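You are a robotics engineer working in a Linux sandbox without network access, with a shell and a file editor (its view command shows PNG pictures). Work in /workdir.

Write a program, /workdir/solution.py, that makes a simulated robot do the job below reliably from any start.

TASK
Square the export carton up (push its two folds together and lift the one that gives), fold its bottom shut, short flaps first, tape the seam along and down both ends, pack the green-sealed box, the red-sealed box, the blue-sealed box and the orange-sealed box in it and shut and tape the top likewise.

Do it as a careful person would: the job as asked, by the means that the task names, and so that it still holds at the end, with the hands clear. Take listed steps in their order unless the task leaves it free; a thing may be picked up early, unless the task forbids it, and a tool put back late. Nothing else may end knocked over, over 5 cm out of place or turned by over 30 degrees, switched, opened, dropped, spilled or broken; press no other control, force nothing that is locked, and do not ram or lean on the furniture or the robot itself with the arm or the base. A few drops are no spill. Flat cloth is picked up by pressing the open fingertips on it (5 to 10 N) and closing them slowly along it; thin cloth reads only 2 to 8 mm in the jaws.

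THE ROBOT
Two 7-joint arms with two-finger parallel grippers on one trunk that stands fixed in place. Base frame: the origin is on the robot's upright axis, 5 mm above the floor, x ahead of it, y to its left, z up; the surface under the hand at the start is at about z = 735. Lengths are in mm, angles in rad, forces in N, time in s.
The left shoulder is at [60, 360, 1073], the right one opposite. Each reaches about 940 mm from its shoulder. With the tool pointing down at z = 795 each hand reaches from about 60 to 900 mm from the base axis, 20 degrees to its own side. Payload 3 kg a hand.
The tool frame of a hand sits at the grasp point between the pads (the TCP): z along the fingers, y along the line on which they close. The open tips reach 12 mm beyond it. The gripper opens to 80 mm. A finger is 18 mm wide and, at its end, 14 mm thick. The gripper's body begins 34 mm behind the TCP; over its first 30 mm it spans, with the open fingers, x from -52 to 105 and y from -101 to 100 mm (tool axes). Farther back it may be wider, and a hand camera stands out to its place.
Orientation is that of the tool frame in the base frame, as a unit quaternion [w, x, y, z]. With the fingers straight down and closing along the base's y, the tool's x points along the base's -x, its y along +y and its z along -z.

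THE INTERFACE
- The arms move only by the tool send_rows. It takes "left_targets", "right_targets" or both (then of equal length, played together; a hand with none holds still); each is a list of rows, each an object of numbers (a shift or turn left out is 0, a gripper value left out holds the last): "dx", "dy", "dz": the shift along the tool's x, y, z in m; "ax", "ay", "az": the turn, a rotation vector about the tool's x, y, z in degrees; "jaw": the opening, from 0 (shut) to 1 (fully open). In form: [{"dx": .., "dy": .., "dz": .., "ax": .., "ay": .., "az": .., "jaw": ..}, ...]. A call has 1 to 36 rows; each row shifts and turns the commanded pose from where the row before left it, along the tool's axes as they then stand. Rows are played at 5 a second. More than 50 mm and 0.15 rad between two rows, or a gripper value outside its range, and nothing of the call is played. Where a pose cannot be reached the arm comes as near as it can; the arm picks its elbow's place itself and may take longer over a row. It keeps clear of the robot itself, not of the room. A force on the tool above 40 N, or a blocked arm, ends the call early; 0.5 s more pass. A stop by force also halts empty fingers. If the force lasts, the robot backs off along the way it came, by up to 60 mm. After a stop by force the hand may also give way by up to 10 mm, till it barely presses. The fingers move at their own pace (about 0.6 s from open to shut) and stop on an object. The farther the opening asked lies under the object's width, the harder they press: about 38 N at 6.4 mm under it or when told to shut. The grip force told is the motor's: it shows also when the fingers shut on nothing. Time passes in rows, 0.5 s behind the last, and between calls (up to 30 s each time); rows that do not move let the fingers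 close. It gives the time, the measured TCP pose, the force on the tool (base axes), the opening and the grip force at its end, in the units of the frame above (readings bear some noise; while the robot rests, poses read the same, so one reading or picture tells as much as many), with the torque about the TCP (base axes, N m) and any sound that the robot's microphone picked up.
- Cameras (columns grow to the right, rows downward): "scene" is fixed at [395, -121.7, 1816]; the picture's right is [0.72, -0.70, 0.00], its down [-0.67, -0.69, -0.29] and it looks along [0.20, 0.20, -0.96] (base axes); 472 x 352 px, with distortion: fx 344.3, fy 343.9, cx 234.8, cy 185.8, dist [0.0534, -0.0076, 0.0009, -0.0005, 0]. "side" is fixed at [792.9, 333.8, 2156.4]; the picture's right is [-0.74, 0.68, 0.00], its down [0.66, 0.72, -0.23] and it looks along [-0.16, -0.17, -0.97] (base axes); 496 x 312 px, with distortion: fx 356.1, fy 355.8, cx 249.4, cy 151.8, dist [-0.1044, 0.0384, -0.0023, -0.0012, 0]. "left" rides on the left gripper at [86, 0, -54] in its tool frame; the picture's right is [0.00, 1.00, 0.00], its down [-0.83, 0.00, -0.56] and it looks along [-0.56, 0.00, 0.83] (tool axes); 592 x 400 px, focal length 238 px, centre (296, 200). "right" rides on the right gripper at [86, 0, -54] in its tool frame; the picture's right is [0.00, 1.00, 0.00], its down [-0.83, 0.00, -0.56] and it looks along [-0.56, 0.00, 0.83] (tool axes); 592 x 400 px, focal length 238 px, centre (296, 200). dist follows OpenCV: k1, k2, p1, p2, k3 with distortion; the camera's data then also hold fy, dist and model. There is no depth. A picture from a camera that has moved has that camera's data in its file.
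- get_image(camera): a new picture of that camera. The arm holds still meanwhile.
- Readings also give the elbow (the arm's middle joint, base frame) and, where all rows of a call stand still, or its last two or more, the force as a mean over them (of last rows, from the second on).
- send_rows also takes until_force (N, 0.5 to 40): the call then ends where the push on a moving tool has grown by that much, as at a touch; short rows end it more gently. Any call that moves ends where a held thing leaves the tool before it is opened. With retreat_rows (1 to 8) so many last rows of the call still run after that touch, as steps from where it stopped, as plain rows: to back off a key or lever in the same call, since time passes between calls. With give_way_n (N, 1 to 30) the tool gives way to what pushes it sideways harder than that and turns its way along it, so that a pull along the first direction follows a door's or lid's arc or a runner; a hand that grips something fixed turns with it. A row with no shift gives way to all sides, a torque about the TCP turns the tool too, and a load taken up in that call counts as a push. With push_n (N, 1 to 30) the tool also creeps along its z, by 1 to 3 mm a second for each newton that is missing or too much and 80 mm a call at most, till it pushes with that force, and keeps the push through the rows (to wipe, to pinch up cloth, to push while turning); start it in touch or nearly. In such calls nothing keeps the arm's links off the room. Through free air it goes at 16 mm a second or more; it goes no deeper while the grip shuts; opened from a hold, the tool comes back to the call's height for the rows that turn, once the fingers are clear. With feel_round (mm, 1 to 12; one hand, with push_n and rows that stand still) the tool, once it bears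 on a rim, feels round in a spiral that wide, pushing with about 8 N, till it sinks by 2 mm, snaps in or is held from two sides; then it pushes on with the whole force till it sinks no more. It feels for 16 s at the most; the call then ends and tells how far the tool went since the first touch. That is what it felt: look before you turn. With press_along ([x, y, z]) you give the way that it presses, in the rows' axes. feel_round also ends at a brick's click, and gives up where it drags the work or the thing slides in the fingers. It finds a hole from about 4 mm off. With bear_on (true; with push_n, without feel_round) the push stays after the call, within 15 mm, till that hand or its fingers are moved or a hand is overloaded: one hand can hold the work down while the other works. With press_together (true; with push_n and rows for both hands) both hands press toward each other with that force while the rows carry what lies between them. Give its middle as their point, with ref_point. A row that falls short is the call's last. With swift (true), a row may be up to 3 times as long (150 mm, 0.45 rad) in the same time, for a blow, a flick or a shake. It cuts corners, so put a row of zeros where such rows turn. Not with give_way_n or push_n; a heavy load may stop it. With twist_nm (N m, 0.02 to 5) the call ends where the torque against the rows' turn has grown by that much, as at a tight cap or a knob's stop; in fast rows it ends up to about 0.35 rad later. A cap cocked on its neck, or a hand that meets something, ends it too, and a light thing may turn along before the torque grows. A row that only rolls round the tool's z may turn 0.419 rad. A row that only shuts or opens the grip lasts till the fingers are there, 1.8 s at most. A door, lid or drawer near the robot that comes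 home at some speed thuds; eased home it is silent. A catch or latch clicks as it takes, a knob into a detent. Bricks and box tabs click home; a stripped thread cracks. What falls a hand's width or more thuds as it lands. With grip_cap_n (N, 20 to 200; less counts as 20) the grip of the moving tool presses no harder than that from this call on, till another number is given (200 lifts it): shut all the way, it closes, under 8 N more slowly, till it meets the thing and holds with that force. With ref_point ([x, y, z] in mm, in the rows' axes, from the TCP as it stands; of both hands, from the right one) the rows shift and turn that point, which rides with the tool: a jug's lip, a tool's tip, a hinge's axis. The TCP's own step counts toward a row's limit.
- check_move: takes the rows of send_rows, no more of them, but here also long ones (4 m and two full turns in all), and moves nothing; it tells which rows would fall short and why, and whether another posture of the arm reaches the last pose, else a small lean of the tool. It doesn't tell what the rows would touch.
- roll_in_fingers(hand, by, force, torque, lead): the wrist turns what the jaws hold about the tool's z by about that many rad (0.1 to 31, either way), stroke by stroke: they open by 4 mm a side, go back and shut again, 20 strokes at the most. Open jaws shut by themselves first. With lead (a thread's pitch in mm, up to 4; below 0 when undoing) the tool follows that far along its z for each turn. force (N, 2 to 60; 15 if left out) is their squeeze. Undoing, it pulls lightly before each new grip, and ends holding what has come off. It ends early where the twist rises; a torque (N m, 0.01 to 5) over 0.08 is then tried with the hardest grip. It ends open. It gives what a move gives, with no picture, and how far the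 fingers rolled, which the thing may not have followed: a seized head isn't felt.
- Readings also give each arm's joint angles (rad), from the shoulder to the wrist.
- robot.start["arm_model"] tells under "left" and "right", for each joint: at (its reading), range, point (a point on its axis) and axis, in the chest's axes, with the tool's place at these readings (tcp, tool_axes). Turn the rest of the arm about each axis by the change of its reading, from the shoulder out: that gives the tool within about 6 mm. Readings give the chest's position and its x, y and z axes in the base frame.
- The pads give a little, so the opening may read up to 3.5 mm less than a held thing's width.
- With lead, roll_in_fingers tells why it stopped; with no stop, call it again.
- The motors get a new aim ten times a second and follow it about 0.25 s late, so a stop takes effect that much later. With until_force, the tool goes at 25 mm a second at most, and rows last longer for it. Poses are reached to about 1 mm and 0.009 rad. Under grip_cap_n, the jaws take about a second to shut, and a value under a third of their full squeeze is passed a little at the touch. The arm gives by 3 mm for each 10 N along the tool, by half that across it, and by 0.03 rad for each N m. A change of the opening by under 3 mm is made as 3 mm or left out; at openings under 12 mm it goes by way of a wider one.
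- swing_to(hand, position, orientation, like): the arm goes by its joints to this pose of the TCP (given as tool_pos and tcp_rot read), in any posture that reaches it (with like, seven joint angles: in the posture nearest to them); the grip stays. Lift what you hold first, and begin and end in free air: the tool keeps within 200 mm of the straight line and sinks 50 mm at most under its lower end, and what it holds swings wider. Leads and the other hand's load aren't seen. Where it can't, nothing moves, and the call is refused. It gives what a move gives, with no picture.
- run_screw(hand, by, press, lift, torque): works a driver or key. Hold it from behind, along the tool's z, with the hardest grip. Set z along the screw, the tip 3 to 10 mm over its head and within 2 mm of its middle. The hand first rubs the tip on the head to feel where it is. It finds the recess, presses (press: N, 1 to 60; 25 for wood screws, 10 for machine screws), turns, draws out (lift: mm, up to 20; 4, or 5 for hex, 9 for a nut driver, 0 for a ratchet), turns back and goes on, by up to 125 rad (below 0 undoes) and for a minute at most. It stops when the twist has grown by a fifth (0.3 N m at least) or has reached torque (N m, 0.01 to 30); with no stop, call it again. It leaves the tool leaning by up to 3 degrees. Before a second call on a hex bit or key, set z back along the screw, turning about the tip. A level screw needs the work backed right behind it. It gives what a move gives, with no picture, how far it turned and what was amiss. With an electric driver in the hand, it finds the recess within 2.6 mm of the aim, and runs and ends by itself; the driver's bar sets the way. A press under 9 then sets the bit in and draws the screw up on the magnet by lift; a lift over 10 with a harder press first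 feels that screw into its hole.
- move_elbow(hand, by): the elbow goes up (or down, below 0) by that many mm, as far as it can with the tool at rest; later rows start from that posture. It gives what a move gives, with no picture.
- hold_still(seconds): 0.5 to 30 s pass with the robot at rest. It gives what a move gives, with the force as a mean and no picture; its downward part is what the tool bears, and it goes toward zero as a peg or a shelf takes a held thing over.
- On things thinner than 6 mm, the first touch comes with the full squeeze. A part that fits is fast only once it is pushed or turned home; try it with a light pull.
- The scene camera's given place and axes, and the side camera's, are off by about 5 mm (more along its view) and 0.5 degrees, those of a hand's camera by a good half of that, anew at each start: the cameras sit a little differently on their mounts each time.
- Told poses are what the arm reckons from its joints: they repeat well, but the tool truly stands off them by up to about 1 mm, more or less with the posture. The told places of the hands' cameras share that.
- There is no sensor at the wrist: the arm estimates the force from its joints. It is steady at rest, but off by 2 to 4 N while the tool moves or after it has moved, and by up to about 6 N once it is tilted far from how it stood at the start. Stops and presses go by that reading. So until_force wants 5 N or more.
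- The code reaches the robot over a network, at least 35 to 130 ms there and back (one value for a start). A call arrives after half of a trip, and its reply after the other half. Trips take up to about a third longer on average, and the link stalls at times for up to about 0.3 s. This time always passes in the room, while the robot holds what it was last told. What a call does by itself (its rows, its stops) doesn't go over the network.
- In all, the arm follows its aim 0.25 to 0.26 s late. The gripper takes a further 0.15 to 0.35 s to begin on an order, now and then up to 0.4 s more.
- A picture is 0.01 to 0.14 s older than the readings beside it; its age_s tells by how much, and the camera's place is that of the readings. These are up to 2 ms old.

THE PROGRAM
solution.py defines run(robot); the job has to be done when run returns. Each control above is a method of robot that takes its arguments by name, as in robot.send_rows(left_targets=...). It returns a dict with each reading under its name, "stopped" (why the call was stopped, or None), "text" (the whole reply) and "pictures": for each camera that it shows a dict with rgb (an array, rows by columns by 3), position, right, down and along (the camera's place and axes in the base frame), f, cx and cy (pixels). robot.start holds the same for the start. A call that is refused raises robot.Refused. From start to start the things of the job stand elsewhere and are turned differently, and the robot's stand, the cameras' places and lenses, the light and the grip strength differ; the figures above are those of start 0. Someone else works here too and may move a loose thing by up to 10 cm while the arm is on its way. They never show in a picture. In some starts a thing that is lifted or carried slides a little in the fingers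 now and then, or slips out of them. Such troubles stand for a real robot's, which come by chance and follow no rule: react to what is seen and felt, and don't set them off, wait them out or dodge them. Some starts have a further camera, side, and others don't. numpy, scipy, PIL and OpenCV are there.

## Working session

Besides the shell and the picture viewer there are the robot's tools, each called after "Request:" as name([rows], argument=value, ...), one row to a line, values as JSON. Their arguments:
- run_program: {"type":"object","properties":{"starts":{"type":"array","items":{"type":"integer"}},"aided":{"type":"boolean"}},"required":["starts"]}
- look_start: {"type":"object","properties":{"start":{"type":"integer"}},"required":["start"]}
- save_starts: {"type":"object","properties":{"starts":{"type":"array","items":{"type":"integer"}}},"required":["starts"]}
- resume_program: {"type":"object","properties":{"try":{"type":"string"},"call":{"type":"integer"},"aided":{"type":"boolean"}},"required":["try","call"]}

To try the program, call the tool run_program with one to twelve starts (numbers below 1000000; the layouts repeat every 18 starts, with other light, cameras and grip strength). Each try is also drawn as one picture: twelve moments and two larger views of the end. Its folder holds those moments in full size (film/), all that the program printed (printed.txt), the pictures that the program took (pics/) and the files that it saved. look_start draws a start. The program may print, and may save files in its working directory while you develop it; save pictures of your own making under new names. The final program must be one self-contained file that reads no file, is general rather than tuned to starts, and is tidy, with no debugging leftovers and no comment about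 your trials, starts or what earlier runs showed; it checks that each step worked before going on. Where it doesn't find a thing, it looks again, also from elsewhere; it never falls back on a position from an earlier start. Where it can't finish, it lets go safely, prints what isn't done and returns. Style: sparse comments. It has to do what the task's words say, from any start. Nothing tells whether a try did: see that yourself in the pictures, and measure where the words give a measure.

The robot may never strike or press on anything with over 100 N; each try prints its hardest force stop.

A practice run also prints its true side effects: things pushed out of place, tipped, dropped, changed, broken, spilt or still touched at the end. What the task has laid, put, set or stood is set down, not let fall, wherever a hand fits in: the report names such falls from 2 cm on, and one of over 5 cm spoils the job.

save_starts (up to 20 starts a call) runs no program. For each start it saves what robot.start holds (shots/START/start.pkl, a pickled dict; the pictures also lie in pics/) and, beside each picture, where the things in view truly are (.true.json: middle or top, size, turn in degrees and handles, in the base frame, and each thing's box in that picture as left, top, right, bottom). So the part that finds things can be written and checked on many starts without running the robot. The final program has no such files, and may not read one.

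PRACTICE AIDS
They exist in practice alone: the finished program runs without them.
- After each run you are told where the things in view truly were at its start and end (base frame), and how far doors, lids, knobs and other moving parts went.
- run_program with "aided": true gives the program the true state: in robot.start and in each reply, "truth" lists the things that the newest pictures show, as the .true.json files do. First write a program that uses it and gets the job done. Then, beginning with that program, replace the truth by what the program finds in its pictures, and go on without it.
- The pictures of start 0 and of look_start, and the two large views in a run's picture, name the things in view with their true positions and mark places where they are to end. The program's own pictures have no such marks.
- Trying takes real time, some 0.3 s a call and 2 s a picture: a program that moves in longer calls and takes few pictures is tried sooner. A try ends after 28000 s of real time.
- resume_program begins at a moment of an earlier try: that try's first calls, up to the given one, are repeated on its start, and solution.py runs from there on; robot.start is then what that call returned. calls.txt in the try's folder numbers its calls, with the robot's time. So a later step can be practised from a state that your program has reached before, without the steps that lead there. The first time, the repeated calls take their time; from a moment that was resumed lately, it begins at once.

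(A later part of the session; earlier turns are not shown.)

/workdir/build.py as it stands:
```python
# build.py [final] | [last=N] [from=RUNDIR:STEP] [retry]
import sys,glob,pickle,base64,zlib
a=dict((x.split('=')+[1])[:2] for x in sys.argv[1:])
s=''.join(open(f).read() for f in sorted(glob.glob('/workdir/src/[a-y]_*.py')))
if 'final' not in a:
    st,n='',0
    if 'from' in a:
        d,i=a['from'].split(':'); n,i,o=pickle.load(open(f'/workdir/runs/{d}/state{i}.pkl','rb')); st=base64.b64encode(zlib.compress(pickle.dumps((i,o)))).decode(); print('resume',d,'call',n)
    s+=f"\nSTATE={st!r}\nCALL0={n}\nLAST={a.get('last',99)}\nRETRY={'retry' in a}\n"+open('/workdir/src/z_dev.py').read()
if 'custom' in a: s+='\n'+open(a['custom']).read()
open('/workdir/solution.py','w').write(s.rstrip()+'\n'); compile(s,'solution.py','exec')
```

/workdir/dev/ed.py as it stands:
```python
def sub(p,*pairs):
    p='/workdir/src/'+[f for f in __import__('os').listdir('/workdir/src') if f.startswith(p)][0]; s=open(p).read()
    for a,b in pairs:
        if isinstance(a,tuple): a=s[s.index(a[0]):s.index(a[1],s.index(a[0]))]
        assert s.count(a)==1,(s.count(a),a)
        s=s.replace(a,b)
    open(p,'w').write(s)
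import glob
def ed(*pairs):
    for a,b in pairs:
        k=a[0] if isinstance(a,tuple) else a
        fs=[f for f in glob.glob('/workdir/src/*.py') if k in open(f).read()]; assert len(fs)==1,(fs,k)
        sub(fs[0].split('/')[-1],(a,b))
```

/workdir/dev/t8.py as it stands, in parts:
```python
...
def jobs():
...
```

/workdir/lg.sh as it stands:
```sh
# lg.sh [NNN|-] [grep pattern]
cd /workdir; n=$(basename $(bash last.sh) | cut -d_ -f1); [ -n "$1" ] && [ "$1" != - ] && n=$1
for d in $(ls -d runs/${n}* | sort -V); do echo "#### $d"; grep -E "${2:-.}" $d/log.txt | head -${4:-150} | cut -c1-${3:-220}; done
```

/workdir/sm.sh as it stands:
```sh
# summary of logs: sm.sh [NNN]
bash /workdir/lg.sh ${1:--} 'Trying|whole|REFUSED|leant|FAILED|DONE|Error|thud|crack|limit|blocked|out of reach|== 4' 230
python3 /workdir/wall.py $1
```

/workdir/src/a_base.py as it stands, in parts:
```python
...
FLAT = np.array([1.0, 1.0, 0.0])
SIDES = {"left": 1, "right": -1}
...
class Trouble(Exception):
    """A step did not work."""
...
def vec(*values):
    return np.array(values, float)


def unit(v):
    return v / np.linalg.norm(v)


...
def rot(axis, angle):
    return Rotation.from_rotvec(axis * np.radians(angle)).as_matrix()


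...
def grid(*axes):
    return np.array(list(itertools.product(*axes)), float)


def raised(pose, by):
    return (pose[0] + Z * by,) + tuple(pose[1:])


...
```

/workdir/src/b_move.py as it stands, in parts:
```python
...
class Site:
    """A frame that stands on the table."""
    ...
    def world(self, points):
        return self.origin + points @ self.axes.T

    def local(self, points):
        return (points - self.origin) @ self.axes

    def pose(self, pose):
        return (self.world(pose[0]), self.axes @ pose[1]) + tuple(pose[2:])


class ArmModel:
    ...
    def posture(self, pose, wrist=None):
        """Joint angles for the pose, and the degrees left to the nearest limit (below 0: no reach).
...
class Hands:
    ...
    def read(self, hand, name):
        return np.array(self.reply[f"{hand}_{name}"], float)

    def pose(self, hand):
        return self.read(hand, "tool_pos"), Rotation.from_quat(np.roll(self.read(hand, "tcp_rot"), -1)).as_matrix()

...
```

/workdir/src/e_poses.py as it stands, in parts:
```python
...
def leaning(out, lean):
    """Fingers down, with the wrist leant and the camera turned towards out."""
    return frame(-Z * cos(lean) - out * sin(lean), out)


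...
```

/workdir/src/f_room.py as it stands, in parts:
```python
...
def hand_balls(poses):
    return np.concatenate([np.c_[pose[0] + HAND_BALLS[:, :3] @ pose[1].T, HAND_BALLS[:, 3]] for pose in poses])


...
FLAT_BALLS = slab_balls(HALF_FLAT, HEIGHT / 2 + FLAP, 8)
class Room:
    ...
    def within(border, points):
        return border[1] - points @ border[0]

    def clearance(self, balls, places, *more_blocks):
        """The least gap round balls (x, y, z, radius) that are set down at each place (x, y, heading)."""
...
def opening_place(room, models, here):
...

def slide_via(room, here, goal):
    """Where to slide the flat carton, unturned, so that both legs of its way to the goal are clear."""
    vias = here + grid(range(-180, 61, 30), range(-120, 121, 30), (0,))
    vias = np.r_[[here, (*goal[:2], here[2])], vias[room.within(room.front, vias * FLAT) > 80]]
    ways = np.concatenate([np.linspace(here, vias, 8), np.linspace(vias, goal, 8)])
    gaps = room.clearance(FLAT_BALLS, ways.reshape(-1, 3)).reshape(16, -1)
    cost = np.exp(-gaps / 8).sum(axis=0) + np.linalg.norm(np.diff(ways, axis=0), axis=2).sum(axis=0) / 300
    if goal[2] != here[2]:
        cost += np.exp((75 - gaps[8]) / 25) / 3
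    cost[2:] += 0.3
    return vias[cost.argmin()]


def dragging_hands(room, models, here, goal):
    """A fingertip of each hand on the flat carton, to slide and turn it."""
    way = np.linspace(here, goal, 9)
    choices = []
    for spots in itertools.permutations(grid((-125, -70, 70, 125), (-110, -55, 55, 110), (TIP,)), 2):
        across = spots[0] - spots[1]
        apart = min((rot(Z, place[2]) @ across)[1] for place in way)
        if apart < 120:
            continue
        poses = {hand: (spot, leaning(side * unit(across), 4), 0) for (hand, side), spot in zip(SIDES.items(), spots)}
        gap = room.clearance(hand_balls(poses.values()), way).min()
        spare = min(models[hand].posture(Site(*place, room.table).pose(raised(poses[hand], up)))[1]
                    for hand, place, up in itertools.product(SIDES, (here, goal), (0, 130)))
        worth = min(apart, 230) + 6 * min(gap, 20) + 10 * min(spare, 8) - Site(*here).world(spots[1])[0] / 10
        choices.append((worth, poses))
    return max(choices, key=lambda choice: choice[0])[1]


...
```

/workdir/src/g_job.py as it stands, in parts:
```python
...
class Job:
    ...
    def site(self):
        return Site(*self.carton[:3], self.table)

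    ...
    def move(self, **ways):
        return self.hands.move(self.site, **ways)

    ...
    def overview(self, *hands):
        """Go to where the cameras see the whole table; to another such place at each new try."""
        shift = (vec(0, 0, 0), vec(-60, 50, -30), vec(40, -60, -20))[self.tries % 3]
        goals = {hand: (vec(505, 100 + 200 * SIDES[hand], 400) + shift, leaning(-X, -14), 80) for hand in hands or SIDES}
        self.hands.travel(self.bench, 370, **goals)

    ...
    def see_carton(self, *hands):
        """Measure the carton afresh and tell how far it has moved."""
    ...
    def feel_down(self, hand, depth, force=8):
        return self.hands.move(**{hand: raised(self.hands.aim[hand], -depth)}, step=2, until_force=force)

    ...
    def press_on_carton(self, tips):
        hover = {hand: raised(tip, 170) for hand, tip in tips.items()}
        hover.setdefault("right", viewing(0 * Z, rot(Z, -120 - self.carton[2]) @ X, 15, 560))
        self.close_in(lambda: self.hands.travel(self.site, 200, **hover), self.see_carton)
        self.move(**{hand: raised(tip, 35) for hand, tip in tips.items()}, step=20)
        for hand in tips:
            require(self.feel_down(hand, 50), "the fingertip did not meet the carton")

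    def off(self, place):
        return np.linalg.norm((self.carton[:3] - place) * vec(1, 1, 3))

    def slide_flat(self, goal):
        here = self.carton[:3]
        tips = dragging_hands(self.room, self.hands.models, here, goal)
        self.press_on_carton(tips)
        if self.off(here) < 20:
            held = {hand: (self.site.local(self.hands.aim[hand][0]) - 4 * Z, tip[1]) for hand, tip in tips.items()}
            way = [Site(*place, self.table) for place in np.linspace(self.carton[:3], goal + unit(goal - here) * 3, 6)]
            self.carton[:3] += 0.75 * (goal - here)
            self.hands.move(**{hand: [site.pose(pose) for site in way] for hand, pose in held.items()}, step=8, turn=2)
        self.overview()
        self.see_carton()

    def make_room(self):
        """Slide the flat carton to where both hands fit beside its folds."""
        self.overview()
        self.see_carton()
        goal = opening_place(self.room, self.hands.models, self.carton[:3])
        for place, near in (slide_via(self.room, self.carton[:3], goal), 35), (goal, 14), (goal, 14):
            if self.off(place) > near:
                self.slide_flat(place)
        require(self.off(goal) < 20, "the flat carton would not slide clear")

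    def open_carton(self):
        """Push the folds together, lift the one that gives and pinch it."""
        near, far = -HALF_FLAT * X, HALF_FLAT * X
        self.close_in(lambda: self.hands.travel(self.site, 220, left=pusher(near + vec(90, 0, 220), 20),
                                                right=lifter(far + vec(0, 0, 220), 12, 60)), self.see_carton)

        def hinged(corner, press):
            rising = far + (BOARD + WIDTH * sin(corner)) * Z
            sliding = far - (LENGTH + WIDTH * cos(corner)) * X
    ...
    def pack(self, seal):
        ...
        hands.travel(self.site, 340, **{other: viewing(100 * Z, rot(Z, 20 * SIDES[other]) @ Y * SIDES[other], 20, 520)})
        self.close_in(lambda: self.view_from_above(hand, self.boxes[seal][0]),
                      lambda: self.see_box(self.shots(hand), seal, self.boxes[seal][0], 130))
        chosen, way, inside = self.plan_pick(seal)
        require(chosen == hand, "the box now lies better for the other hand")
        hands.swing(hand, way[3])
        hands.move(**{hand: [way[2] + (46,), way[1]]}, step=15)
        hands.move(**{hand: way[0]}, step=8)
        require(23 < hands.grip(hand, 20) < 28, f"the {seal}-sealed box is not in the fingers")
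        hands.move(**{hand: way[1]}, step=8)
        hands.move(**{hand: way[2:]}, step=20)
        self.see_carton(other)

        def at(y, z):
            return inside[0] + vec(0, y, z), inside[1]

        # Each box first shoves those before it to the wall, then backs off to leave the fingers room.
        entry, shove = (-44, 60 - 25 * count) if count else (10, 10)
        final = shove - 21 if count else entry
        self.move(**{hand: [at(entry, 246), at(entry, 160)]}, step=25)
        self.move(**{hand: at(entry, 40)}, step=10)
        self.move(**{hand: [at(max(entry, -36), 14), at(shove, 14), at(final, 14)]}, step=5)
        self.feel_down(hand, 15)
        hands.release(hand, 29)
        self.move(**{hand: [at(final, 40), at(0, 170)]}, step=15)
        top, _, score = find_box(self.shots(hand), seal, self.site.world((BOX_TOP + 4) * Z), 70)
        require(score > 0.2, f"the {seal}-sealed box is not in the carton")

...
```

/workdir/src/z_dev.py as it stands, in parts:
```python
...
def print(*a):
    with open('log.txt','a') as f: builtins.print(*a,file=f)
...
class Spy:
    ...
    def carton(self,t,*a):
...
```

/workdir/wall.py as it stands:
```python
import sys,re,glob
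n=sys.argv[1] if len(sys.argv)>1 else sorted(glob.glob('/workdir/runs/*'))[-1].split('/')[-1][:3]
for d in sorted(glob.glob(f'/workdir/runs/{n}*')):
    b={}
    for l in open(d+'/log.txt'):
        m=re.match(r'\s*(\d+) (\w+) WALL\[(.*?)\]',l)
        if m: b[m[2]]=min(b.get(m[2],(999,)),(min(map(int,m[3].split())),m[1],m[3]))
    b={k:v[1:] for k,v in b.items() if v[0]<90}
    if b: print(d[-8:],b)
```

Request:
run_program(starts=[21,13,7,16,1], aided=true)

```text
start 21: the program ran to its end; ended at 214 s after 109 calls; force stops 0; side effects: ship right is still touched; picture: runs/113_start21/film.png
truly, at the start (base frame, mm): green-sealed box middle [578.0, -248.0, 803.0], turned -39.0 degrees; export carton inside top [527.0, 258.0, 814.0], turned -102.0 degrees; red-sealed box middle [616.0, -204.0, 803.0], turned -39.0 degrees; blue-sealed box middle [652.0, -158.0, 803.0], turned -39.0 degrees; orange-sealed box middle [690.0, -114.0, 803.0], turned -39.0 degrees; ribbed foam stand middle [633.0, -181.0, 753.0], turned -39.0 degrees; export carton back wall middle [563.0, 97.0, 747.0], turned to 178.0 degrees (shut 90.0, open 0.0); export carton back bottom flap middle [452.0, 121.0, 747.0], turned to 0.0 degrees (shut 90.0, open 0.0); export carton front bottom flap middle [483.0, 267.0, 738.0], turned to 0.0 degrees (shut 90.0, open 0.0); export carton left wall middle [601.0, 273.0, 744.0], turned to 2.0 degrees (shut 90.0, open 0.0); export carton left bottom flap middle [494.0, 296.0, 744.0], turned to 0.0 degrees (shut 90.0, open 0.0); export carton right wall middle [557.0, 67.0, 740.0], turned to 2.0 degrees (shut 90.0, open 0.0); export carton back top flap middle [674.0, 73.0, 747.0], turned to 0.0 degrees (shut 90.0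, open 0.0); export carton left top flap middle [709.0, 250.0, 744.0], turned to 0.0 degrees (shut 90.0, open 0.0); export carton front top flap middle [706.0, 219.0, 738.0], turned to 0.0 degrees (shut 90.0, open 0.0); red tape gun middle [529.0, 484.0, 765.0], turned 15.0 degrees
truly, at the end (base frame, mm): green-sealed box middle [565.0, -274.0, 803.0], turned -27.0 degrees; export carton inside top [497.0, 188.0, 839.0], turned -3.0 degrees; red-sealed box middle [593.0, -223.0, 803.0], turned -27.0 degrees; blue-sealed box middle [618.0, -170.0, 803.0], turned -27.0 degrees; orange-sealed box middle [646.0, -120.0, 803.0], turned -27.0 degrees; export carton right wall middle [501.0, 118.0, 951.0], turned to 86.3 degrees (shut 90.0, open 0.0); export carton back wall middle [570.0, 115.0, 844.0], turned to 93.7 degrees (shut 90.0, open 0.0); export carton right top flap middle [495.0, 9.0, 952.0], turned to -1.2 degrees (shut 90.0, open 0.0); export carton right bottom flap middle [506.0, 228.0, 951.0], turned to -0.0 degrees (shut 90.0, open 0.0); export carton back top flap middle [565.0, 1.0, 844.0], turned to -0.8 degrees (shut 90.0, open 0.0); export carton back bottom flap middle [576.0, 229.0, 844.0], turned to 0.4 degrees (shut 90.0, open 0.0); export carton front top flap middle [411.0, 9.0, 844.0], turned to 0.0 degrees (shut 90.0, open 0.0); export carton front bottom flap middle [423.0, 237.0, 844.0], turned to -0.0 degrees (shut 90.0, open 0.0); export carton left wall middle [487.0, 119.0, 738.0], turned to 86.3 degrees (shut 90.0, open 0.0); export carton left top flap middle [481.0, 9.0, 738.0], turned to 0.1 degrees (shut 90.0, open 0.0); export carton left bottom flap middle [493.0, 229.0, 738.0], turned to 0.3 degrees (shut 90.0, open 0.0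)
truly, parts that move: export carton back wall turns from 90 (shut) to 0 (open) degrees: 178 at the start, 45 to 178 on the way, 93.7 at the end; export carton back bottom flap turns from 90 (shut) to 0 (open) degrees: 0 at the start, 0 to 0.4 on the way, 0.4 at the end; export carton front bottom flap turns from 90 (shut) to 0 (open) degrees: 0 at the start, 0 to 0 on the way, -0 at the end; export carton left wall turns from 90 (shut) to 0 (open) degrees: 2 at the start, 2 to 135 on the way, 86.3 at the end; export carton left bottom flap turns from 90 (shut) to 0 (open) degrees: 0 at the start, 0 to 0.4 on the way, 0.3 at the end; export carton right wall turns from 90 (shut) to 0 (open) degrees: 2 at the start, 2 to 86.3 on the way, 86.3 at the end; export carton back top flap turns from 90 (shut) to 0 (open) degrees: 0 at the start, -1 to 0 on the way, -0.8 at the end; export carton left top flap turns from 90 (shut) to 0 (open) degrees: 0 at the start, 0 to 0.1 on the way, 0.1 at the end

start 13: the program ran to its end; ended at 218 s after 105 calls; force stops 0; side effects: ship right is still touched; picture: runs/113_start13/film.png
truly, at the start (base frame, mm): green-sealed box middle [616.0, -224.0, 800.0], turned 15.0 degrees; export carton inside top [741.0, 217.0, 811.0], turned 178.0 degrees; red-sealed box middle [603.0, -168.0, 800.0], turned 15.0 degrees; blue-sealed box middle [586.0, -112.0, 800.0], turned 15.0 degrees; orange-sealed box middle [573.0, -56.0, 800.0], turned 15.0 degrees; export carton back bottom flap middle [593.0, 266.0, 744.0], turned to 0.0 degrees (shut 90.0, open 0.0); export carton back wall middle [589.0, 152.0, 744.0], turned to 178.0 degrees (shut 90.0, open 0.0); export carton front bottom flap middle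 [743.0, 261.0, 735.0], turned to 0.0 degrees (shut 90.0, open 0.0); export carton left bottom flap middle [773.0, 256.0, 741.0], turned to 0.0 degrees (shut 90.0, open 0.0); export carton back top flap middle [586.0, 38.0, 744.0], turned to 0.0 degrees (shut 90.0, open 0.0); ribbed foam stand middle [594.0, -140.0, 750.0], turned 15.0 degrees; export carton left wall middle [769.0, 146.0, 741.0], turned to 2.0 degrees (shut 90.0, open 0.0); red tape gun middle [791.0, 467.0, 762.0], turned 18.0 degrees; export carton front top flap middle [736.0, 34.0, 735.0], turned to 0.0 degrees (shut 90.0, open 0.0); export carton left top flap middle [766.0, 37.0, 741.0], turned to 0.0 degrees (shut 90.0, open 0.0)
truly, at the end (base frame, mm): export carton middle [418.0, 166.0, 842.0], turned 5.0 degrees; green-sealed box middle [616.0, -224.0, 800.0], turned 15.0 degrees; export carton inside top [488.0, 243.0, 837.0], turned 5.0 degrees; red-sealed box middle [603.0, -168.0, 800.0], turned 15.0 degrees; blue-sealed box middle [586.0, -112.0, 800.0], turned 15.0 degrees; orange-sealed box middle [573.0, -56.0, 800.0], turned 15.0 degrees; export carton right wall middle [501.0, 174.0, 948.0], turned to 86.7 degrees (shut 90.0, open 0.0); export carton back wall middle [571.0, 180.0, 841.0], turned to 93.3 degrees (shut 90.0, open 0.0); export carton right top flap middle [510.0, 64.0, 948.0], turned to 0.0 degrees (shut 90.0, open 0.0); export carton right bottom flap middle [490.0, 283.0, 948.0], turned to -0.0 degrees (shut 90.0, open 0.0); export carton back top flap middle [581.0, 67.0, 841.0], turned to 0.0 degrees (shut 90.0, open 0.0); export carton back bottom flap middle [560.0, 294.0, 841.0], turned to 0.4 degrees (shut 90.0, open 0.0); export carton front top flap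 middle [428.0, 53.0, 842.0], turned to 0.0 degrees (shut 90.0, open 0.0); export carton front bottom flap middle [408.0, 280.0, 842.0], turned to 0.2 degrees (shut 90.0, open 0.0); export carton left wall middle [488.0, 173.0, 735.0], turned to 86.7 degrees (shut 90.0, open 0.0); export carton left top flap middle [498.0, 63.0, 735.0], turned to 0.0 degrees (shut 90.0, open 0.0)
truly, parts that move: export carton back bottom flap turns from 90 (shut) to 0 (open) degrees: 0 at the start, 0 to 0.4 on the way, 0.4 at the end; export carton back wall turns from 90 (shut) to 0 (open) degrees: 178 at the start, 45 to 178 on the way, 93.3 at the end; export carton front bottom flap turns from 90 (shut) to 0 (open) degrees: 0 at the start, 0 to 0.2 on the way, 0.2 at the end; export carton left bottom flap turns from 90 (shut) to 0 (open) degrees: 0 at the start, 0 to 0.4 on the way, 0.2 at the end; export carton back top flap turns from 90 (shut) to 0 (open) degrees: 0 at the start, 0 to 0 on the way, 0 at the end; export carton left wall turns from 90 (shut) to 0 (open) degrees: 2 at the start, 2 to 135 on the way, 86.7 at the end; export carton front top flap turns from 90 (shut) to 0 (open) degrees: 0 at the start, 0 to 0 on the way, 0 at the end; export carton left top flap turns from 90 (shut) to 0 (open) degrees: 0 at the start, 0 to 0 on the way, 0 at the end

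start 7: the program ran to its end; ended at 233 s after 113 calls; force stops 0; side effects: ship right is still touched; picture: runs/113_start7/film.png
truly, at the start (base frame, mm): green-sealed box middle [684.0, -241.0, 815.0], turned 103.0 degrees; export carton inside top [646.0, 157.0, 826.0], turned 166.0 degrees; red-sealed box middle [627.0, -252.0, 815.0], turned 103.0 degrees; blue-sealed box middle [571.0, -267.0, 815.0], turned 103.0 degrees; orange-sealed box middle [514.0, -277.0, 815.0], turned 103.0 degrees; export carton back wall middle [484.0, 127.0, 759.0], turned to 178.0 degrees (shut 90.0, open 0.0); export carton back bottom flap middle [512.0, 237.0, 759.0], turned to 0.0 degrees (shut 90.0, open 0.0); export carton back top flap middle [456.0, 17.0, 759.0], turned to 0.0 degrees (shut 90.0, open 0.0); export carton right top flap middle [427.0, 28.0, 752.0], turned to -0.0 degrees (shut 90.0, open 0.0); export carton left wall middle [658.0, 83.0, 756.0], turned to 2.0 degrees (shut 90.0, open 0.0); export carton front bottom flap middle [657.0, 200.0, 750.0], turned to 0.0 degrees (shut 90.0, open 0.0); export carton left bottom flap middle [685.0, 189.0, 756.0], turned to 0.0 degrees (shut 90.0, open 0.0); export carton front top flap middle [601.0, -20.0, 750.0], turned to 0.0 degrees (shut 90.0, open 0.0); export carton left top flap middle [631.0, -24.0, 756.0], turned to 0.0 degrees (shut 90.0, open 0.0); red tape gun middle [573.0, 388.0, 777.0], turned 17.0 degrees; ribbed foam stand middle [599.0, -260.0, 765.0], turned 103.0 degrees
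truly, at the end (base frame, mm): export carton middle [419.0, 60.0, 857.0], turned -7.0 degrees; green-sealed box middle [684.0, -241.0, 815.0], turned 103.0 degrees; export carton inside top [503.0, 120.0, 852.0], turned -7.0 degrees; red-sealed box middle [627.0, -252.0, 815.0], turned 103.0 degrees; blue-sealed box middle [571.0, -267.0, 815.0], turned 103.0 degrees; orange-sealed box middle [514.0, -277.0, 815.0], turned 103.0 degrees; export carton right wall middle [501.0, 50.0, 963.0], turned to 86.6 degrees (shut 90.0, open 0.0); export carton back wall middle [571.0, 41.0, 856.0], turned to 93.4 degrees (shut 90.0, open 0.0); export carton right top flap middle [488.0, -59.0, 963.0], turned to 0.0 degrees (shut 90.0, open 0.0); export carton right bottom flap middle [515.0, 159.0, 963.0], turned to -0.0 degrees (shut 90.0, open 0.0); export carton back top flap middle [558.0, -72.0, 856.0], turned to -0.0 degrees (shut 90.0, open 0.0); export carton back bottom flap middle [585.0, 154.0, 856.0], turned to 0.0 degrees (shut 90.0, open 0.0); export carton front top flap middle [405.0, -53.0, 857.0], turned to 0.2 degrees (shut 90.0, open 0.0); export carton front bottom flap middle [433.0, 173.0, 857.0], turned to 0.4 degrees (shut 90.0, open 0.0); export carton left wall middle [489.0, 52.0, 750.0], turned to 86.6 degrees (shut 90.0, open 0.0); export carton left top flap middle [476.0, -58.0, 750.0], turned to 0.2 degrees (shut 90.0, open 0.0)
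truly, parts that move: export carton back wall turns from 90 (shut) to 0 (open) degrees: 178 at the start, 45 to 178 on the way, 93.4 at the end; export carton back bottom flap turns from 90 (shut) to 0 (open) degrees: 0 at the start, 0 to 0 on the way, 0 at the end; export carton back top flap turns from 90 (shut) to 0 (open) degrees: 0 at the start, 0 to 0 on the way, -0 at the end; export carton right top flap turns from 90 (shut) to 0 (open) degrees: -0 at the start, -0 to -0 on the way, 0 at the end; export carton left wall turns from 90 (shut) to 0 (open) degrees: 2 at the start, 2 to 135 on the way, 86.6 at the end; export carton front bottom flap turns from 90 (shut) to 0 (open) degrees: 0 at the start, 0 to 0.8 on the way, 0.4 at the end; export carton left bottom flap turns from 90 (shut) to 0 (open) degrees: 0 at the start, 0 to 0.4 on the way, 0.1 at the end; export carton front top flap turns from 90 (shut) to 0 (open) degrees: 0 at the start, 0 to 0.2 on the way, 0.2 at the end

start 16: the program ran to its end; ended at 183 s after 90 calls; force stops 0; side effects: ship right is still touched; picture: runs/113_start16/film.png
truly, at the start (base frame, mm): green-sealed box middle [571.0, -214.0, 809.0], turned -71.0 degrees; export carton inside top [631.0, 266.0, 821.0], turned -118.0 degrees; red-sealed box middle [626.0, -197.0, 809.0], turned -71.0 degrees; blue-sealed box middle [681.0, -177.0, 809.0], turned -71.0 degrees; orange-sealed box middle [736.0, -160.0, 809.0], turned -71.0 degrees; ribbed foam stand middle [653.0, -186.0, 759.0], turned -71.0 degrees; export carton left bottom flap middle [610.0, 312.0, 750.0], turned to 0.0 degrees (shut 90.0, open 0.0); export carton back bottom flap middle [521.0, 155.0, 753.0], turned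 to 0.0 degrees (shut 90.0, open 0.0); export carton front bottom flap middle [592.0, 287.0, 744.0], turned to 0.0 degrees (shut 90.0, open 0.0); export carton back wall middle [621.0, 101.0, 753.0], turned to 178.0 degrees (shut 90.0, open 0.0); export carton left wall middle [707.0, 260.0, 750.0], turned to 2.0 degrees (shut 90.0, open 0.0); export carton right bottom flap middle [510.0, 127.0, 747.0], turned to -0.0 degrees (shut 90.0, open 0.0); export carton right wall middle [607.0, 75.0, 747.0], turned to 2.0 degrees (shut 90.0, open 0.0); export carton left top flap middle [803.0, 208.0, 750.0], turned to 0.0 degrees (shut 90.0, open 0.0); export carton back top flap middle [721.0, 47.0, 753.0], turned to 0.0 degrees (shut 90.0, open 0.0); export carton front top flap middle [793.0, 179.0, 744.0], turned to 0.0 degrees (shut 90.0, open 0.0)
truly, at the end (base frame, mm): export carton middle [417.0, 105.0, 851.0], turned -3.0 degrees; green-sealed box middle [571.0, -214.0, 809.0], turned -71.0 degrees; export carton inside top [497.0, 171.0, 846.0], turned -3.0 degrees; red-sealed box middle [626.0, -197.0, 809.0], turned -71.0 degrees; blue-sealed box middle [681.0, -177.0, 809.0], turned -71.0 degrees; orange-sealed box middle [736.0, -160.0, 809.0], turned -71.0 degrees; export carton right wall middle [501.0, 102.0, 957.0], turned to 86.5 degrees (shut 90.0, open 0.0); export carton back wall middle [571.0, 99.0, 850.0], turned to 93.5 degrees (shut 90.0, open 0.0); export carton right top flap middle [496.0, -8.0, 957.0], turned to 0.0 degrees (shut 90.0, open 0.0); export carton right bottom flap middle [505.0, 211.0, 957.0], turned to -0.0 degrees (shut 90.0, open 0.0); export carton back top flap middle [566.0, -15.0, 850.0], turned to 0.0 degrees (shut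 90.0, open 0.0); export carton back bottom flap middle [576.0, 212.0, 850.0], turned to 0.0 degrees (shut 90.0, open 0.0); export carton front top flap middle [413.0, -8.0, 851.0], turned to 0.3 degrees (shut 90.0, open 0.0); export carton front bottom flap middle [423.0, 219.0, 851.0], turned to 0.4 degrees (shut 90.0, open 0.0); export carton left wall middle [488.0, 102.0, 744.0], turned to 86.5 degrees (shut 90.0, open 0.0); export carton left top flap middle [483.0, -8.0, 744.0], turned to 0.0 degrees (shut 90.0, open 0.0)
truly, parts that move: export carton left bottom flap turns from 90 (shut) to 0 (open) degrees: 0 at the start, 0 to 0 on the way, 0 at the end; export carton back bottom flap turns from 90 (shut) to 0 (open) degrees: 0 at the start, 0 to 0 on the way, 0 at the end; export carton front bottom flap turns from 90 (shut) to 0 (open) degrees: 0 at the start, 0 to 0.7 on the way, 0.4 at the end; export carton back wall turns from 90 (shut) to 0 (open) degrees: 178 at the start, 45 to 178 on the way, 93.5 at the end; export carton left wall turns from 90 (shut) to 0 (open) degrees: 2 at the start, 2 to 135 on the way, 86.5 at the end; export carton right bottom flap turns from 90 (shut) to 0 (open) degrees: -0 at the start, -0 to -0 on the way, -0 at the end; export carton right wall turns from 90 (shut) to 0 (open) degrees: 2 at the start, 2 to 86.5 on the way, 86.5 at the end; export carton left top flap turns from 90 (shut) to 0 (open) degrees: 0 at the start, 0 to 0 on the way, 0 at the end

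start 1: the program ran to its end; ended at 186 s after 89 calls; force stops 0; side effects: ship right is still touched; picture: runs/113_start1/film.png
truly, at the start (base frame, mm): green-sealed box middle [706.0, 67.0, 799.0], turned -170.0 degrees; export carton inside top [573.0, 449.0, 811.0], turned -114.0 degrees; red-sealed box middle [715.0, 10.0, 799.0], turned -170.0 degrees; blue-sealed box middle [727.0, -47.0, 799.0], turned -170.0 degrees; orange-sealed box middle [735.0, -105.0, 799.0], turned -170.0 degrees; export carton back bottom flap middle [472.0, 330.0, 743.0], turned to 0.0 degrees (shut 90.0, open 0.0); export carton right bottom flap middle [463.0, 301.0, 736.0], turned to -0.0 degrees (shut 90.0, open 0.0); export carton back wall middle [576.0, 283.0, 743.0], turned to 178.0 degrees (shut 90.0, open 0.0); export carton right wall middle [563.0, 256.0, 736.0], turned to 2.0 degrees (shut 90.0, open 0.0); export carton front bottom flap middle [533.0, 467.0, 734.0], turned to 0.0 degrees (shut 90.0, open 0.0); export carton left bottom flap middle [549.0, 493.0, 740.0], turned to 0.0 degrees (shut 90.0, open 0.0); ribbed foam stand middle [722.0, -19.0, 749.0], turned -170.0 degrees; export carton left wall middle [649.0, 448.0, 740.0], turned to 2.0 degrees (shut 90.0, open 0.0); export carton back top flap middle [679.0, 237.0, 743.0], turned to 0.0 degrees (shut 90.0, open 0.0); export carton right top flap middle [664.0, 211.0, 736.0], turned to -0.0 degrees (shut 90.0, open 0.0)
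truly, at the end (base frame, mm): green-sealed box middle [706.0, 67.0, 799.0], turned -170.0 degrees; export carton inside top [497.0, 140.0, 836.0], turned -3.0 degrees; red-sealed box middle [715.0, 10.0, 799.0], turned -170.0 degrees; blue-sealed box middle [727.0, -47.0, 799.0], turned -170.0 degrees; orange-sealed box middle [735.0, -105.0, 799.0], turned -170.0 degrees; export carton right wall middle [500.0, 71.0, 947.0], turned to 86.4 degrees (shut 90.0, open 0.0); export carton back wall middle [570.0, 67.0, 840.0], turned to 93.6 degrees (shut 90.0, open 0.0); export carton right top flap middle [494.0, -39.0, 947.0], turned to -0.0 degrees (shut 90.0, open 0.0); export carton right bottom flap middle [506.0, 180.0, 947.0], turned to 0.0 degrees (shut 90.0, open 0.0); export carton back top flap middle [564.0, -47.0, 840.0], turned to 0.0 degrees (shut 90.0, open 0.0); export carton back bottom flap middle [576.0, 180.0, 840.0], turned to 0.0 degrees (shut 90.0, open 0.0); export carton front top flap middle [411.0, -39.0, 841.0], turned to 0.3 degrees (shut 90.0, open 0.0); export carton front bottom flap middle [423.0, 189.0, 841.0], turned to 0.1 degrees (shut 90.0, open 0.0); export carton left wall middle [487.0, 71.0, 734.0], turned to 86.4 degrees (shut 90.0, open 0.0); export carton left top flap middle [481.0, -39.0, 734.0], turned to 0.0 degrees (shut 90.0, open 0.0); export carton left bottom flap middle [493.0, 181.0, 734.0], turned to 0.1 degrees (shut 90.0, open 0.0)
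truly, parts that move: export carton back bottom flap turns from 90 (shut) to 0 (open) degrees: 0 at the start, 0 to 0 on the way, 0 at the end; export carton right bottom flap turns from 90 (shut) to 0 (open) degrees: -0 at the start, -0 to -0 on the way, 0 at the end; export carton back wall turns from 90 (shut) to 0 (open) degrees: 178 at the start, 45 to 178 on the way, 93.6 at the end; export carton right wall turns from 90 (shut) to 0 (open) degrees: 2 at the start, 2 to 86.4 on the way, 86.4 at the end; export carton front bottom flap turns from 90 (shut) to 0 (open) degrees: 0 at the start, 0 to 0.1 on the way, 0.1 at the end; export carton left bottom flap turns from 90 (shut) to 0 (open) degrees: 0 at the start, 0 to 0.1 on the way, 0.1 at the end; export carton left wall turns from 90 (shut) to 0 (open) degrees: 2 at the start, 2 to 135 on the way, 86.4 at the end; export carton back top flap turns from 90 (shut) to 0 (open) degrees: 0 at the start, 0 to 0 on the way, 0 at the end
```

```bash
cd /workdir && bash sm.sh | grep -v "row 1 " | cut -c1-200 | head -50; cat > dev/slides.py <<'EOF'
import glob,re,os
import numpy as np
n=sorted(os.listdir('/workdir/runs'))[-1][:3]
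for f in sorted(glob.glob(f'/workdir/runs/{n}*/log.txt')):
    L=open(f).read().split('\n'); last=None; pend=None; o=[]
    for l in L:
        if l.startswith('== 5'): break
        if l.startswith('* see_carton') and '[' in l:
            v=np.array(l.split('[')[1].split(']')[0].split(),float)[:3]
            if pend: o.append(f"{pend}h->{v.round().astype(int)}"); pend=None
            if not o: first=v
        if ' slide_flat ' in l: pend=2 if ' r F' in l else 1
    if o: print(f.split('/')[3],first.round().astype(int),*o)
EOF
python3 dev/slides.py
```

```text
#### runs/113_start1
== 4 square the carton up call 41 t 55.0 [450.  40. -28.]
DONE t 185.8
#### runs/113_start7
* see_box ? KeyError('orange')
Trying to find the boxes: the orange-sealed box is not in view
== 4 square the carton up call 49 t 67.6 [450.  40. -32.]
DONE t 233.4
#### runs/113_start13
== 4 square the carton up call 41 t 55.8 [495. 200. -20.]
DONE t 217.6
#### runs/113_start16
== 4 square the carton up call 41 t 53.1 [450.  40. -28.]
DONE t 182.8
#### runs/113_start21
== 4 square the carton up call 41 t 54.0 [465.  60. -28.]
Trying to square the carton up: the flat carton would not slide clear
DONE t 214.1
113_start1 [ 606  351 -114] 2h->[ 459  280 -114]
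113_start13 [ 664  150 -182] 2h->[ 490  208 -178] 2h->[ 476  199 -137]
113_start16 [ 657  166 -118] 2h->[ 520  160 -118]
113_start21 [ 579  171 -102] 2h->[ 580  186 -129] 2h->[ 580  185 -130]
113_start7 [ 557  108 -194] 2h->[ 405   79 -194] 2h->[ 562   82 -139]
```

```bash
cd /workdir && cat > /tmp/e.py <<'EOF'
exec(open('/workdir/dev/ed.py').read())
ed((("def slide_via(room, here, goal):","def dragging_hands("),
'''def sliding_way(room, here, goal):
    """Places along two straight legs that take the flat carton to the goal clear of other things."""
    vias = grid(range(-140, 101, 20), range(-120, 121, 20), (-0.5, 0, 0.5)) * vec(1, 1, goal[2] - here[2]) + (here + goal) / 2
    vias = vias[room.within(room.front, vias * FLAT) > 80]
    ways = np.concatenate([np.linspace(here, vias, 8), np.linspace(vias, goal, 8)[1:]])
    gaps = room.clearance(FLAT_BALLS, ways.reshape(-1, 3)).reshape(len(ways), -1)
    cost = np.exp(-gaps / 8).sum(axis=0) + np.linalg.norm(np.diff(ways, axis=0), axis=2).sum(axis=0) / 500
    return ways[:, cost.argmin()]


'''),
("def dragging_hands(room, models, here, goal):","def dragging_hands(room, models, way):"),
("    way = np.linspace(here, goal, 9)\n",""),
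("itertools.product(SIDES, (here, goal), (0, 130)))","itertools.product(SIDES, way[::7], (0, 130)))"),
("Site(*here).world(spots[1])[0] / 10","Site(*way[0]).world(spots[1])[0] / 10"),
(("    def slide_flat(self, goal):","    def open_carton("),
'''    def slide_flat(self, goal):
        way = sliding_way(self.room, self.carton[:3], goal)
        tips = dragging_hands(self.room, self.hands.models, way)
        self.press_on_carton(tips)
        if self.off(way[0]) < 15:
            held = {hand: (self.site.local(self.hands.aim[hand][0]) - 4 * Z, tip[1]) for hand, tip in tips.items()}
            sites = [Site(*place, self.table) for place in (self.carton[:3], *way[1:], goal + 3 * unit(goal - way[-2]))]
            self.carton[:3] = way[-3]
            self.hands.move(**{hand: [site.pose(pose) for site in sites] for hand, pose in held.items()}, step=8, turn=2)

    def make_room(self):
        """Slide the flat carton to where both hands fit beside its folds."""
        goal = None
        for _ in range(4):
            self.overview()
            self.see_carton()
            goal = opening_place(self.room, self.hands.models, self.carton[:3]) if goal is None else goal
            if self.off(goal) < 14:
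                return
            self.slide_flat(goal)
        raise Trouble("the flat carton would not slide clear")

'''))
EOF
python3 /tmp/e.py; cat > dev/t10.py <<'EOF'
__name__='x'; exec(open('/workdir/dev/t8.py').read())
seen=set()
for s,j in jobs():
    key=(s%18,round(j.carton[0]/30),round(j.carton[1]/30))
    if key in seen: continue
    seen.add(key); M=j.hands.models; here=j.carton[:3]; print(s%18,s,here,end='')
    t0=time.time(); goal=opening_place(j.room,M,here)
    if j.off(goal)>=14:
        way=sliding_way(j.room,here,goal); p=dragging_hands(j.room,M,way); fine=np.concatenate([np.linspace(a,b,4) for a,b in zip(way,way[1:])])
        sp=min(M[h].posture(Site(*pl,j.table).pose(raised(p[h],up)))[1] for h in SIDES for pl in way[::7] for up in(0,100,200))
        print(' ->',way[7],goal,f"c0 {j.room.clearance(FLAT_BALLS,way)[0]:.0f} c{j.room.clearance(FLAT_BALLS,fine).min():.0f} g{j.room.clearance(hand_balls(p.values()),fine).min():.0f} q{sp:.0f} a{min((rot(Z,pl[2])@(p['left'][0]-p['right'][0]))[1] for pl in way):.0f} d{np.linalg.norm(p['left'][0]-p['right'][0]):.0f} {time.time()-t0:.0f}s",end='')
    print()
EOF
python3 dev/t10.py
```

```text
0 0 [ 646.  141. -119.] -> [ 643.  200. -119.] [ 600.  180. -119.] c0 -7 c-7 g25 q33 a197 d203 1s
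1 1 [ 606.  352. -114.] -> [ 453.  316. -114.] [ 460.  280. -114.] c0 2 c2 g40 q17 a228 d250 1s
2 2 [609. 203. -86.] -> [615. 182. -86.] [620. 160. -86.] c0 32 c32 g21 q23 a246 d256 2s
3 3 [ 678.  183. -102.] -> [ 629.  211. -102.] [ 620.  160. -125.] c0 7 c7 g25 q32 a191 d203 1s
3 21 [ 579.  171. -102.] -> [ 589.  216. -102.] [ 560.  180. -138.] c0 7 c1 g21 q33 a160 d178 1s
4 4 [ 485.   60. -155.] -> [ 503.   60. -155.] [ 600.  100. -138.] c0 81 c28 g20 q27 a232 d255 1s
5 5 [ 626.  195. -101.] -> [ 623.  197. -101.] [ 580.  200. -138.] c0 53 c27 g28 q26 a212 d224 1s
5 113 [ 671.  141. -100.] -> [ 656.  121. -113.] [ 640.  140. -125.] c0 53 c38 g43 q53 a205 d250 1s
6 6 [ 551.   78. -183.] -> [ 446.  159. -154.] [ 540.  120. -125.] c0 8 c8 g40 q19 a209 d294 1s
7 7 [ 556.  108. -194.] -> [ 558.   94. -166.] [ 560.   80. -138.] c0 23 c23 g30 q38 a146 d174 1s
8 8 [ 621.  186. -116.] -> [ 531.  283. -116.] [ 520.  220. -116.] c0 4 c4 g22 q20 a247 d255 1s
9 9 [ 486.  199. -124.]
9 117 [ 530.  144. -124.]
10 10 [ 497.  169. -149.] -> [ 478.  194. -144.] [ 460.  220. -138.] c0 67 c67 g35 q22 a270 d300 1s
10 28 [ 652.  131. -149.] -> [ 636.  146. -137.] [ 620.  160. -125.] c0 68 c53 g53 q45 a270 d300 1s
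11 11 [597. 223. -87.] -> [509. 272. -87.] [500. 280. -87.] c0 17 c17 g41 q15 a252 d256 1s
12 12 [ 492.  188. -164.] -> [ 506.  174. -164.] [ 560.  160. -138.] c0 51 c46 g23 q32 a265 d294 2s
12 30 [ 489.  287. -164.] -> [ 485.  263. -164.] [ 480.  240. -138.] c0 51 c51 g23 q18 a265 d294 1s
13 13 [ 665.  150. -182.] -> [ 452.  195. -160.] [ 480.  200. -138.] c0 2 c2 g10 q18 a159 d255 1s
14 14 [ 561.   70. -161.] -> [ 570.  115. -149.] [ 580.  120. -138.] c0 32 c32 g22 q38 a239 d300 2s
15 15 [ 635.  158. -138.] -> [ 638.  149. -138.] [ 600.  140. -138.] c0 17 c17 g19 q46 a253 d255 1s
16 16 [ 656.  167. -118.] -> [ 508.  183. -118.] [ 520.  160. -118.] c0 5 c5 g26 q44 a220 d250 1s
17 17 [ 546.   60. -153.] -> [ 573.  140. -153.] [ 600.  140. -138.] c0 17 c17 g35 q36 a235 d255 2s
```

```bash
cd /workdir && cat > /tmp/e.py <<'EOF'
exec(open('/workdir/dev/ed.py').read())
ed(("        poses = {hand: (spot, leaning(side * unit(across), 4), 0) for (hand, side), spot in zip(SIDES.items(), spots)}",
    "        lean = max(4, (260 - np.linalg.norm(across)) / 8)\n        poses = {hand: (spot, leaning(side * unit(across), lean), 0) for (hand, side), spot in zip(SIDES.items(), spots)}"),
   ("[at(max(entry, -36), 14), at(shove, 14), at(final, 14)]}, step=5)\n        self.feel_down(hand, 15)","[at(max(entry, -36), 22), at(shove, 22), at(final, 22)]}, step=5)\n        self.feel_down(hand, 23)"))
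EOF
python3 /tmp/e.py; python3 dev/t10.py | grep -E "^(0|3|7|13) "; grep -h -E "feel_down r" runs/112_start{30,56,113,117}/log.txt | cut -c1-80 | tail -22; python3 build.py retry
```

```text
0 0 [ 646.  141. -119.] -> [ 643.  200. -119.] [ 600.  180. -119.] c0 -7 c-7 g23 q34 a197 d203 1s
3 3 [ 678.  183. -102.] -> [ 629.  211. -102.] [ 620.  160. -125.] c0 7 c7 g20 q32 a191 d203 1s
3 21 [ 579.  171. -102.] -> [ 589.  216. -102.] [ 560.  180. -138.] c0 7 c1 g18 q32 a160 d178 1s
7 7 [ 556.  108. -194.] -> [ 558.   94. -166.] [ 560.   80. -138.] c0 23 c23 g23 q39 a146 d174 1s
13 13 [ 665.  150. -182.] -> [ 452.  195. -160.] [ 480.  200. -138.] c0 2 c2 g10 q18 a159 d255 1s
  68 feel_down r F[2 -1 1] w0.0  stopped in row 15 (right hand): touch
  98 feel_down r F[1 -2 1] w8.4  stopped in row 18 (right hand): touch
  324 feel_down r F[1 -1 6] w24.3 
  344 feel_down r F[1 1 6] w24.1 
  364 feel_down r F[2 0 3] w23.9  stopped in row 8 (right hand): touch
  384 feel_down r F[1 1 2] w23.2  stopped in row 4 (right hand): touch
  83 feel_down r F[0 -1 -2] w8.4  stopped in row 21 (right hand): touch
  309 feel_down r F[0 -2 3] w24.1 
  329 feel_down r F[0 0 3] w24.4 
  349 feel_down r F[0 1 2] w24.4 
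  369 feel_down r F[0 1 1] w24.1  stopped in row 4 (right hand): touch
  54 feel_down r F[0 0 3] w0.0  stopped in row 14 (right hand): touch
  83 feel_down r F[-1 0 0] w8.0  stopped in row 13 (right hand): touch
  312 feel_down r F[-2 -2 7] w24.6 
  332 feel_down r F[1 0 4] w24.4 
  352 feel_down r F[0 2 3] w24.6  stopped in row 8 (right hand): touch
  372 feel_down r F[0 -1 4] w24.6  stopped in row 4 (right hand): touch
  68 feel_down r F[-1 0 0] w8.3  stopped in row 20 (right hand): touch
  296 feel_down r F[-2 -3 6] w24.5 
  316 feel_down r F[-2 0 5] w24.5 
  336 feel_down r F[1 0 2] w24.5  stopped in row 7 (right hand): touch
  356 feel_down r F[-2 0 5] w24.5  stopped in row 4 (right hand): touch
```

```bash
cd /workdir && sed -i 's/self.feel_down(hand, 23)/self.feel_down(hand, 23, 12)/; s/require(23 < hands.grip(hand, 20) < 28/require(21 < hands.grip(hand, 20) < 28/' src/g_job.py && python3 build.py retry
```

```text
(no output)
```

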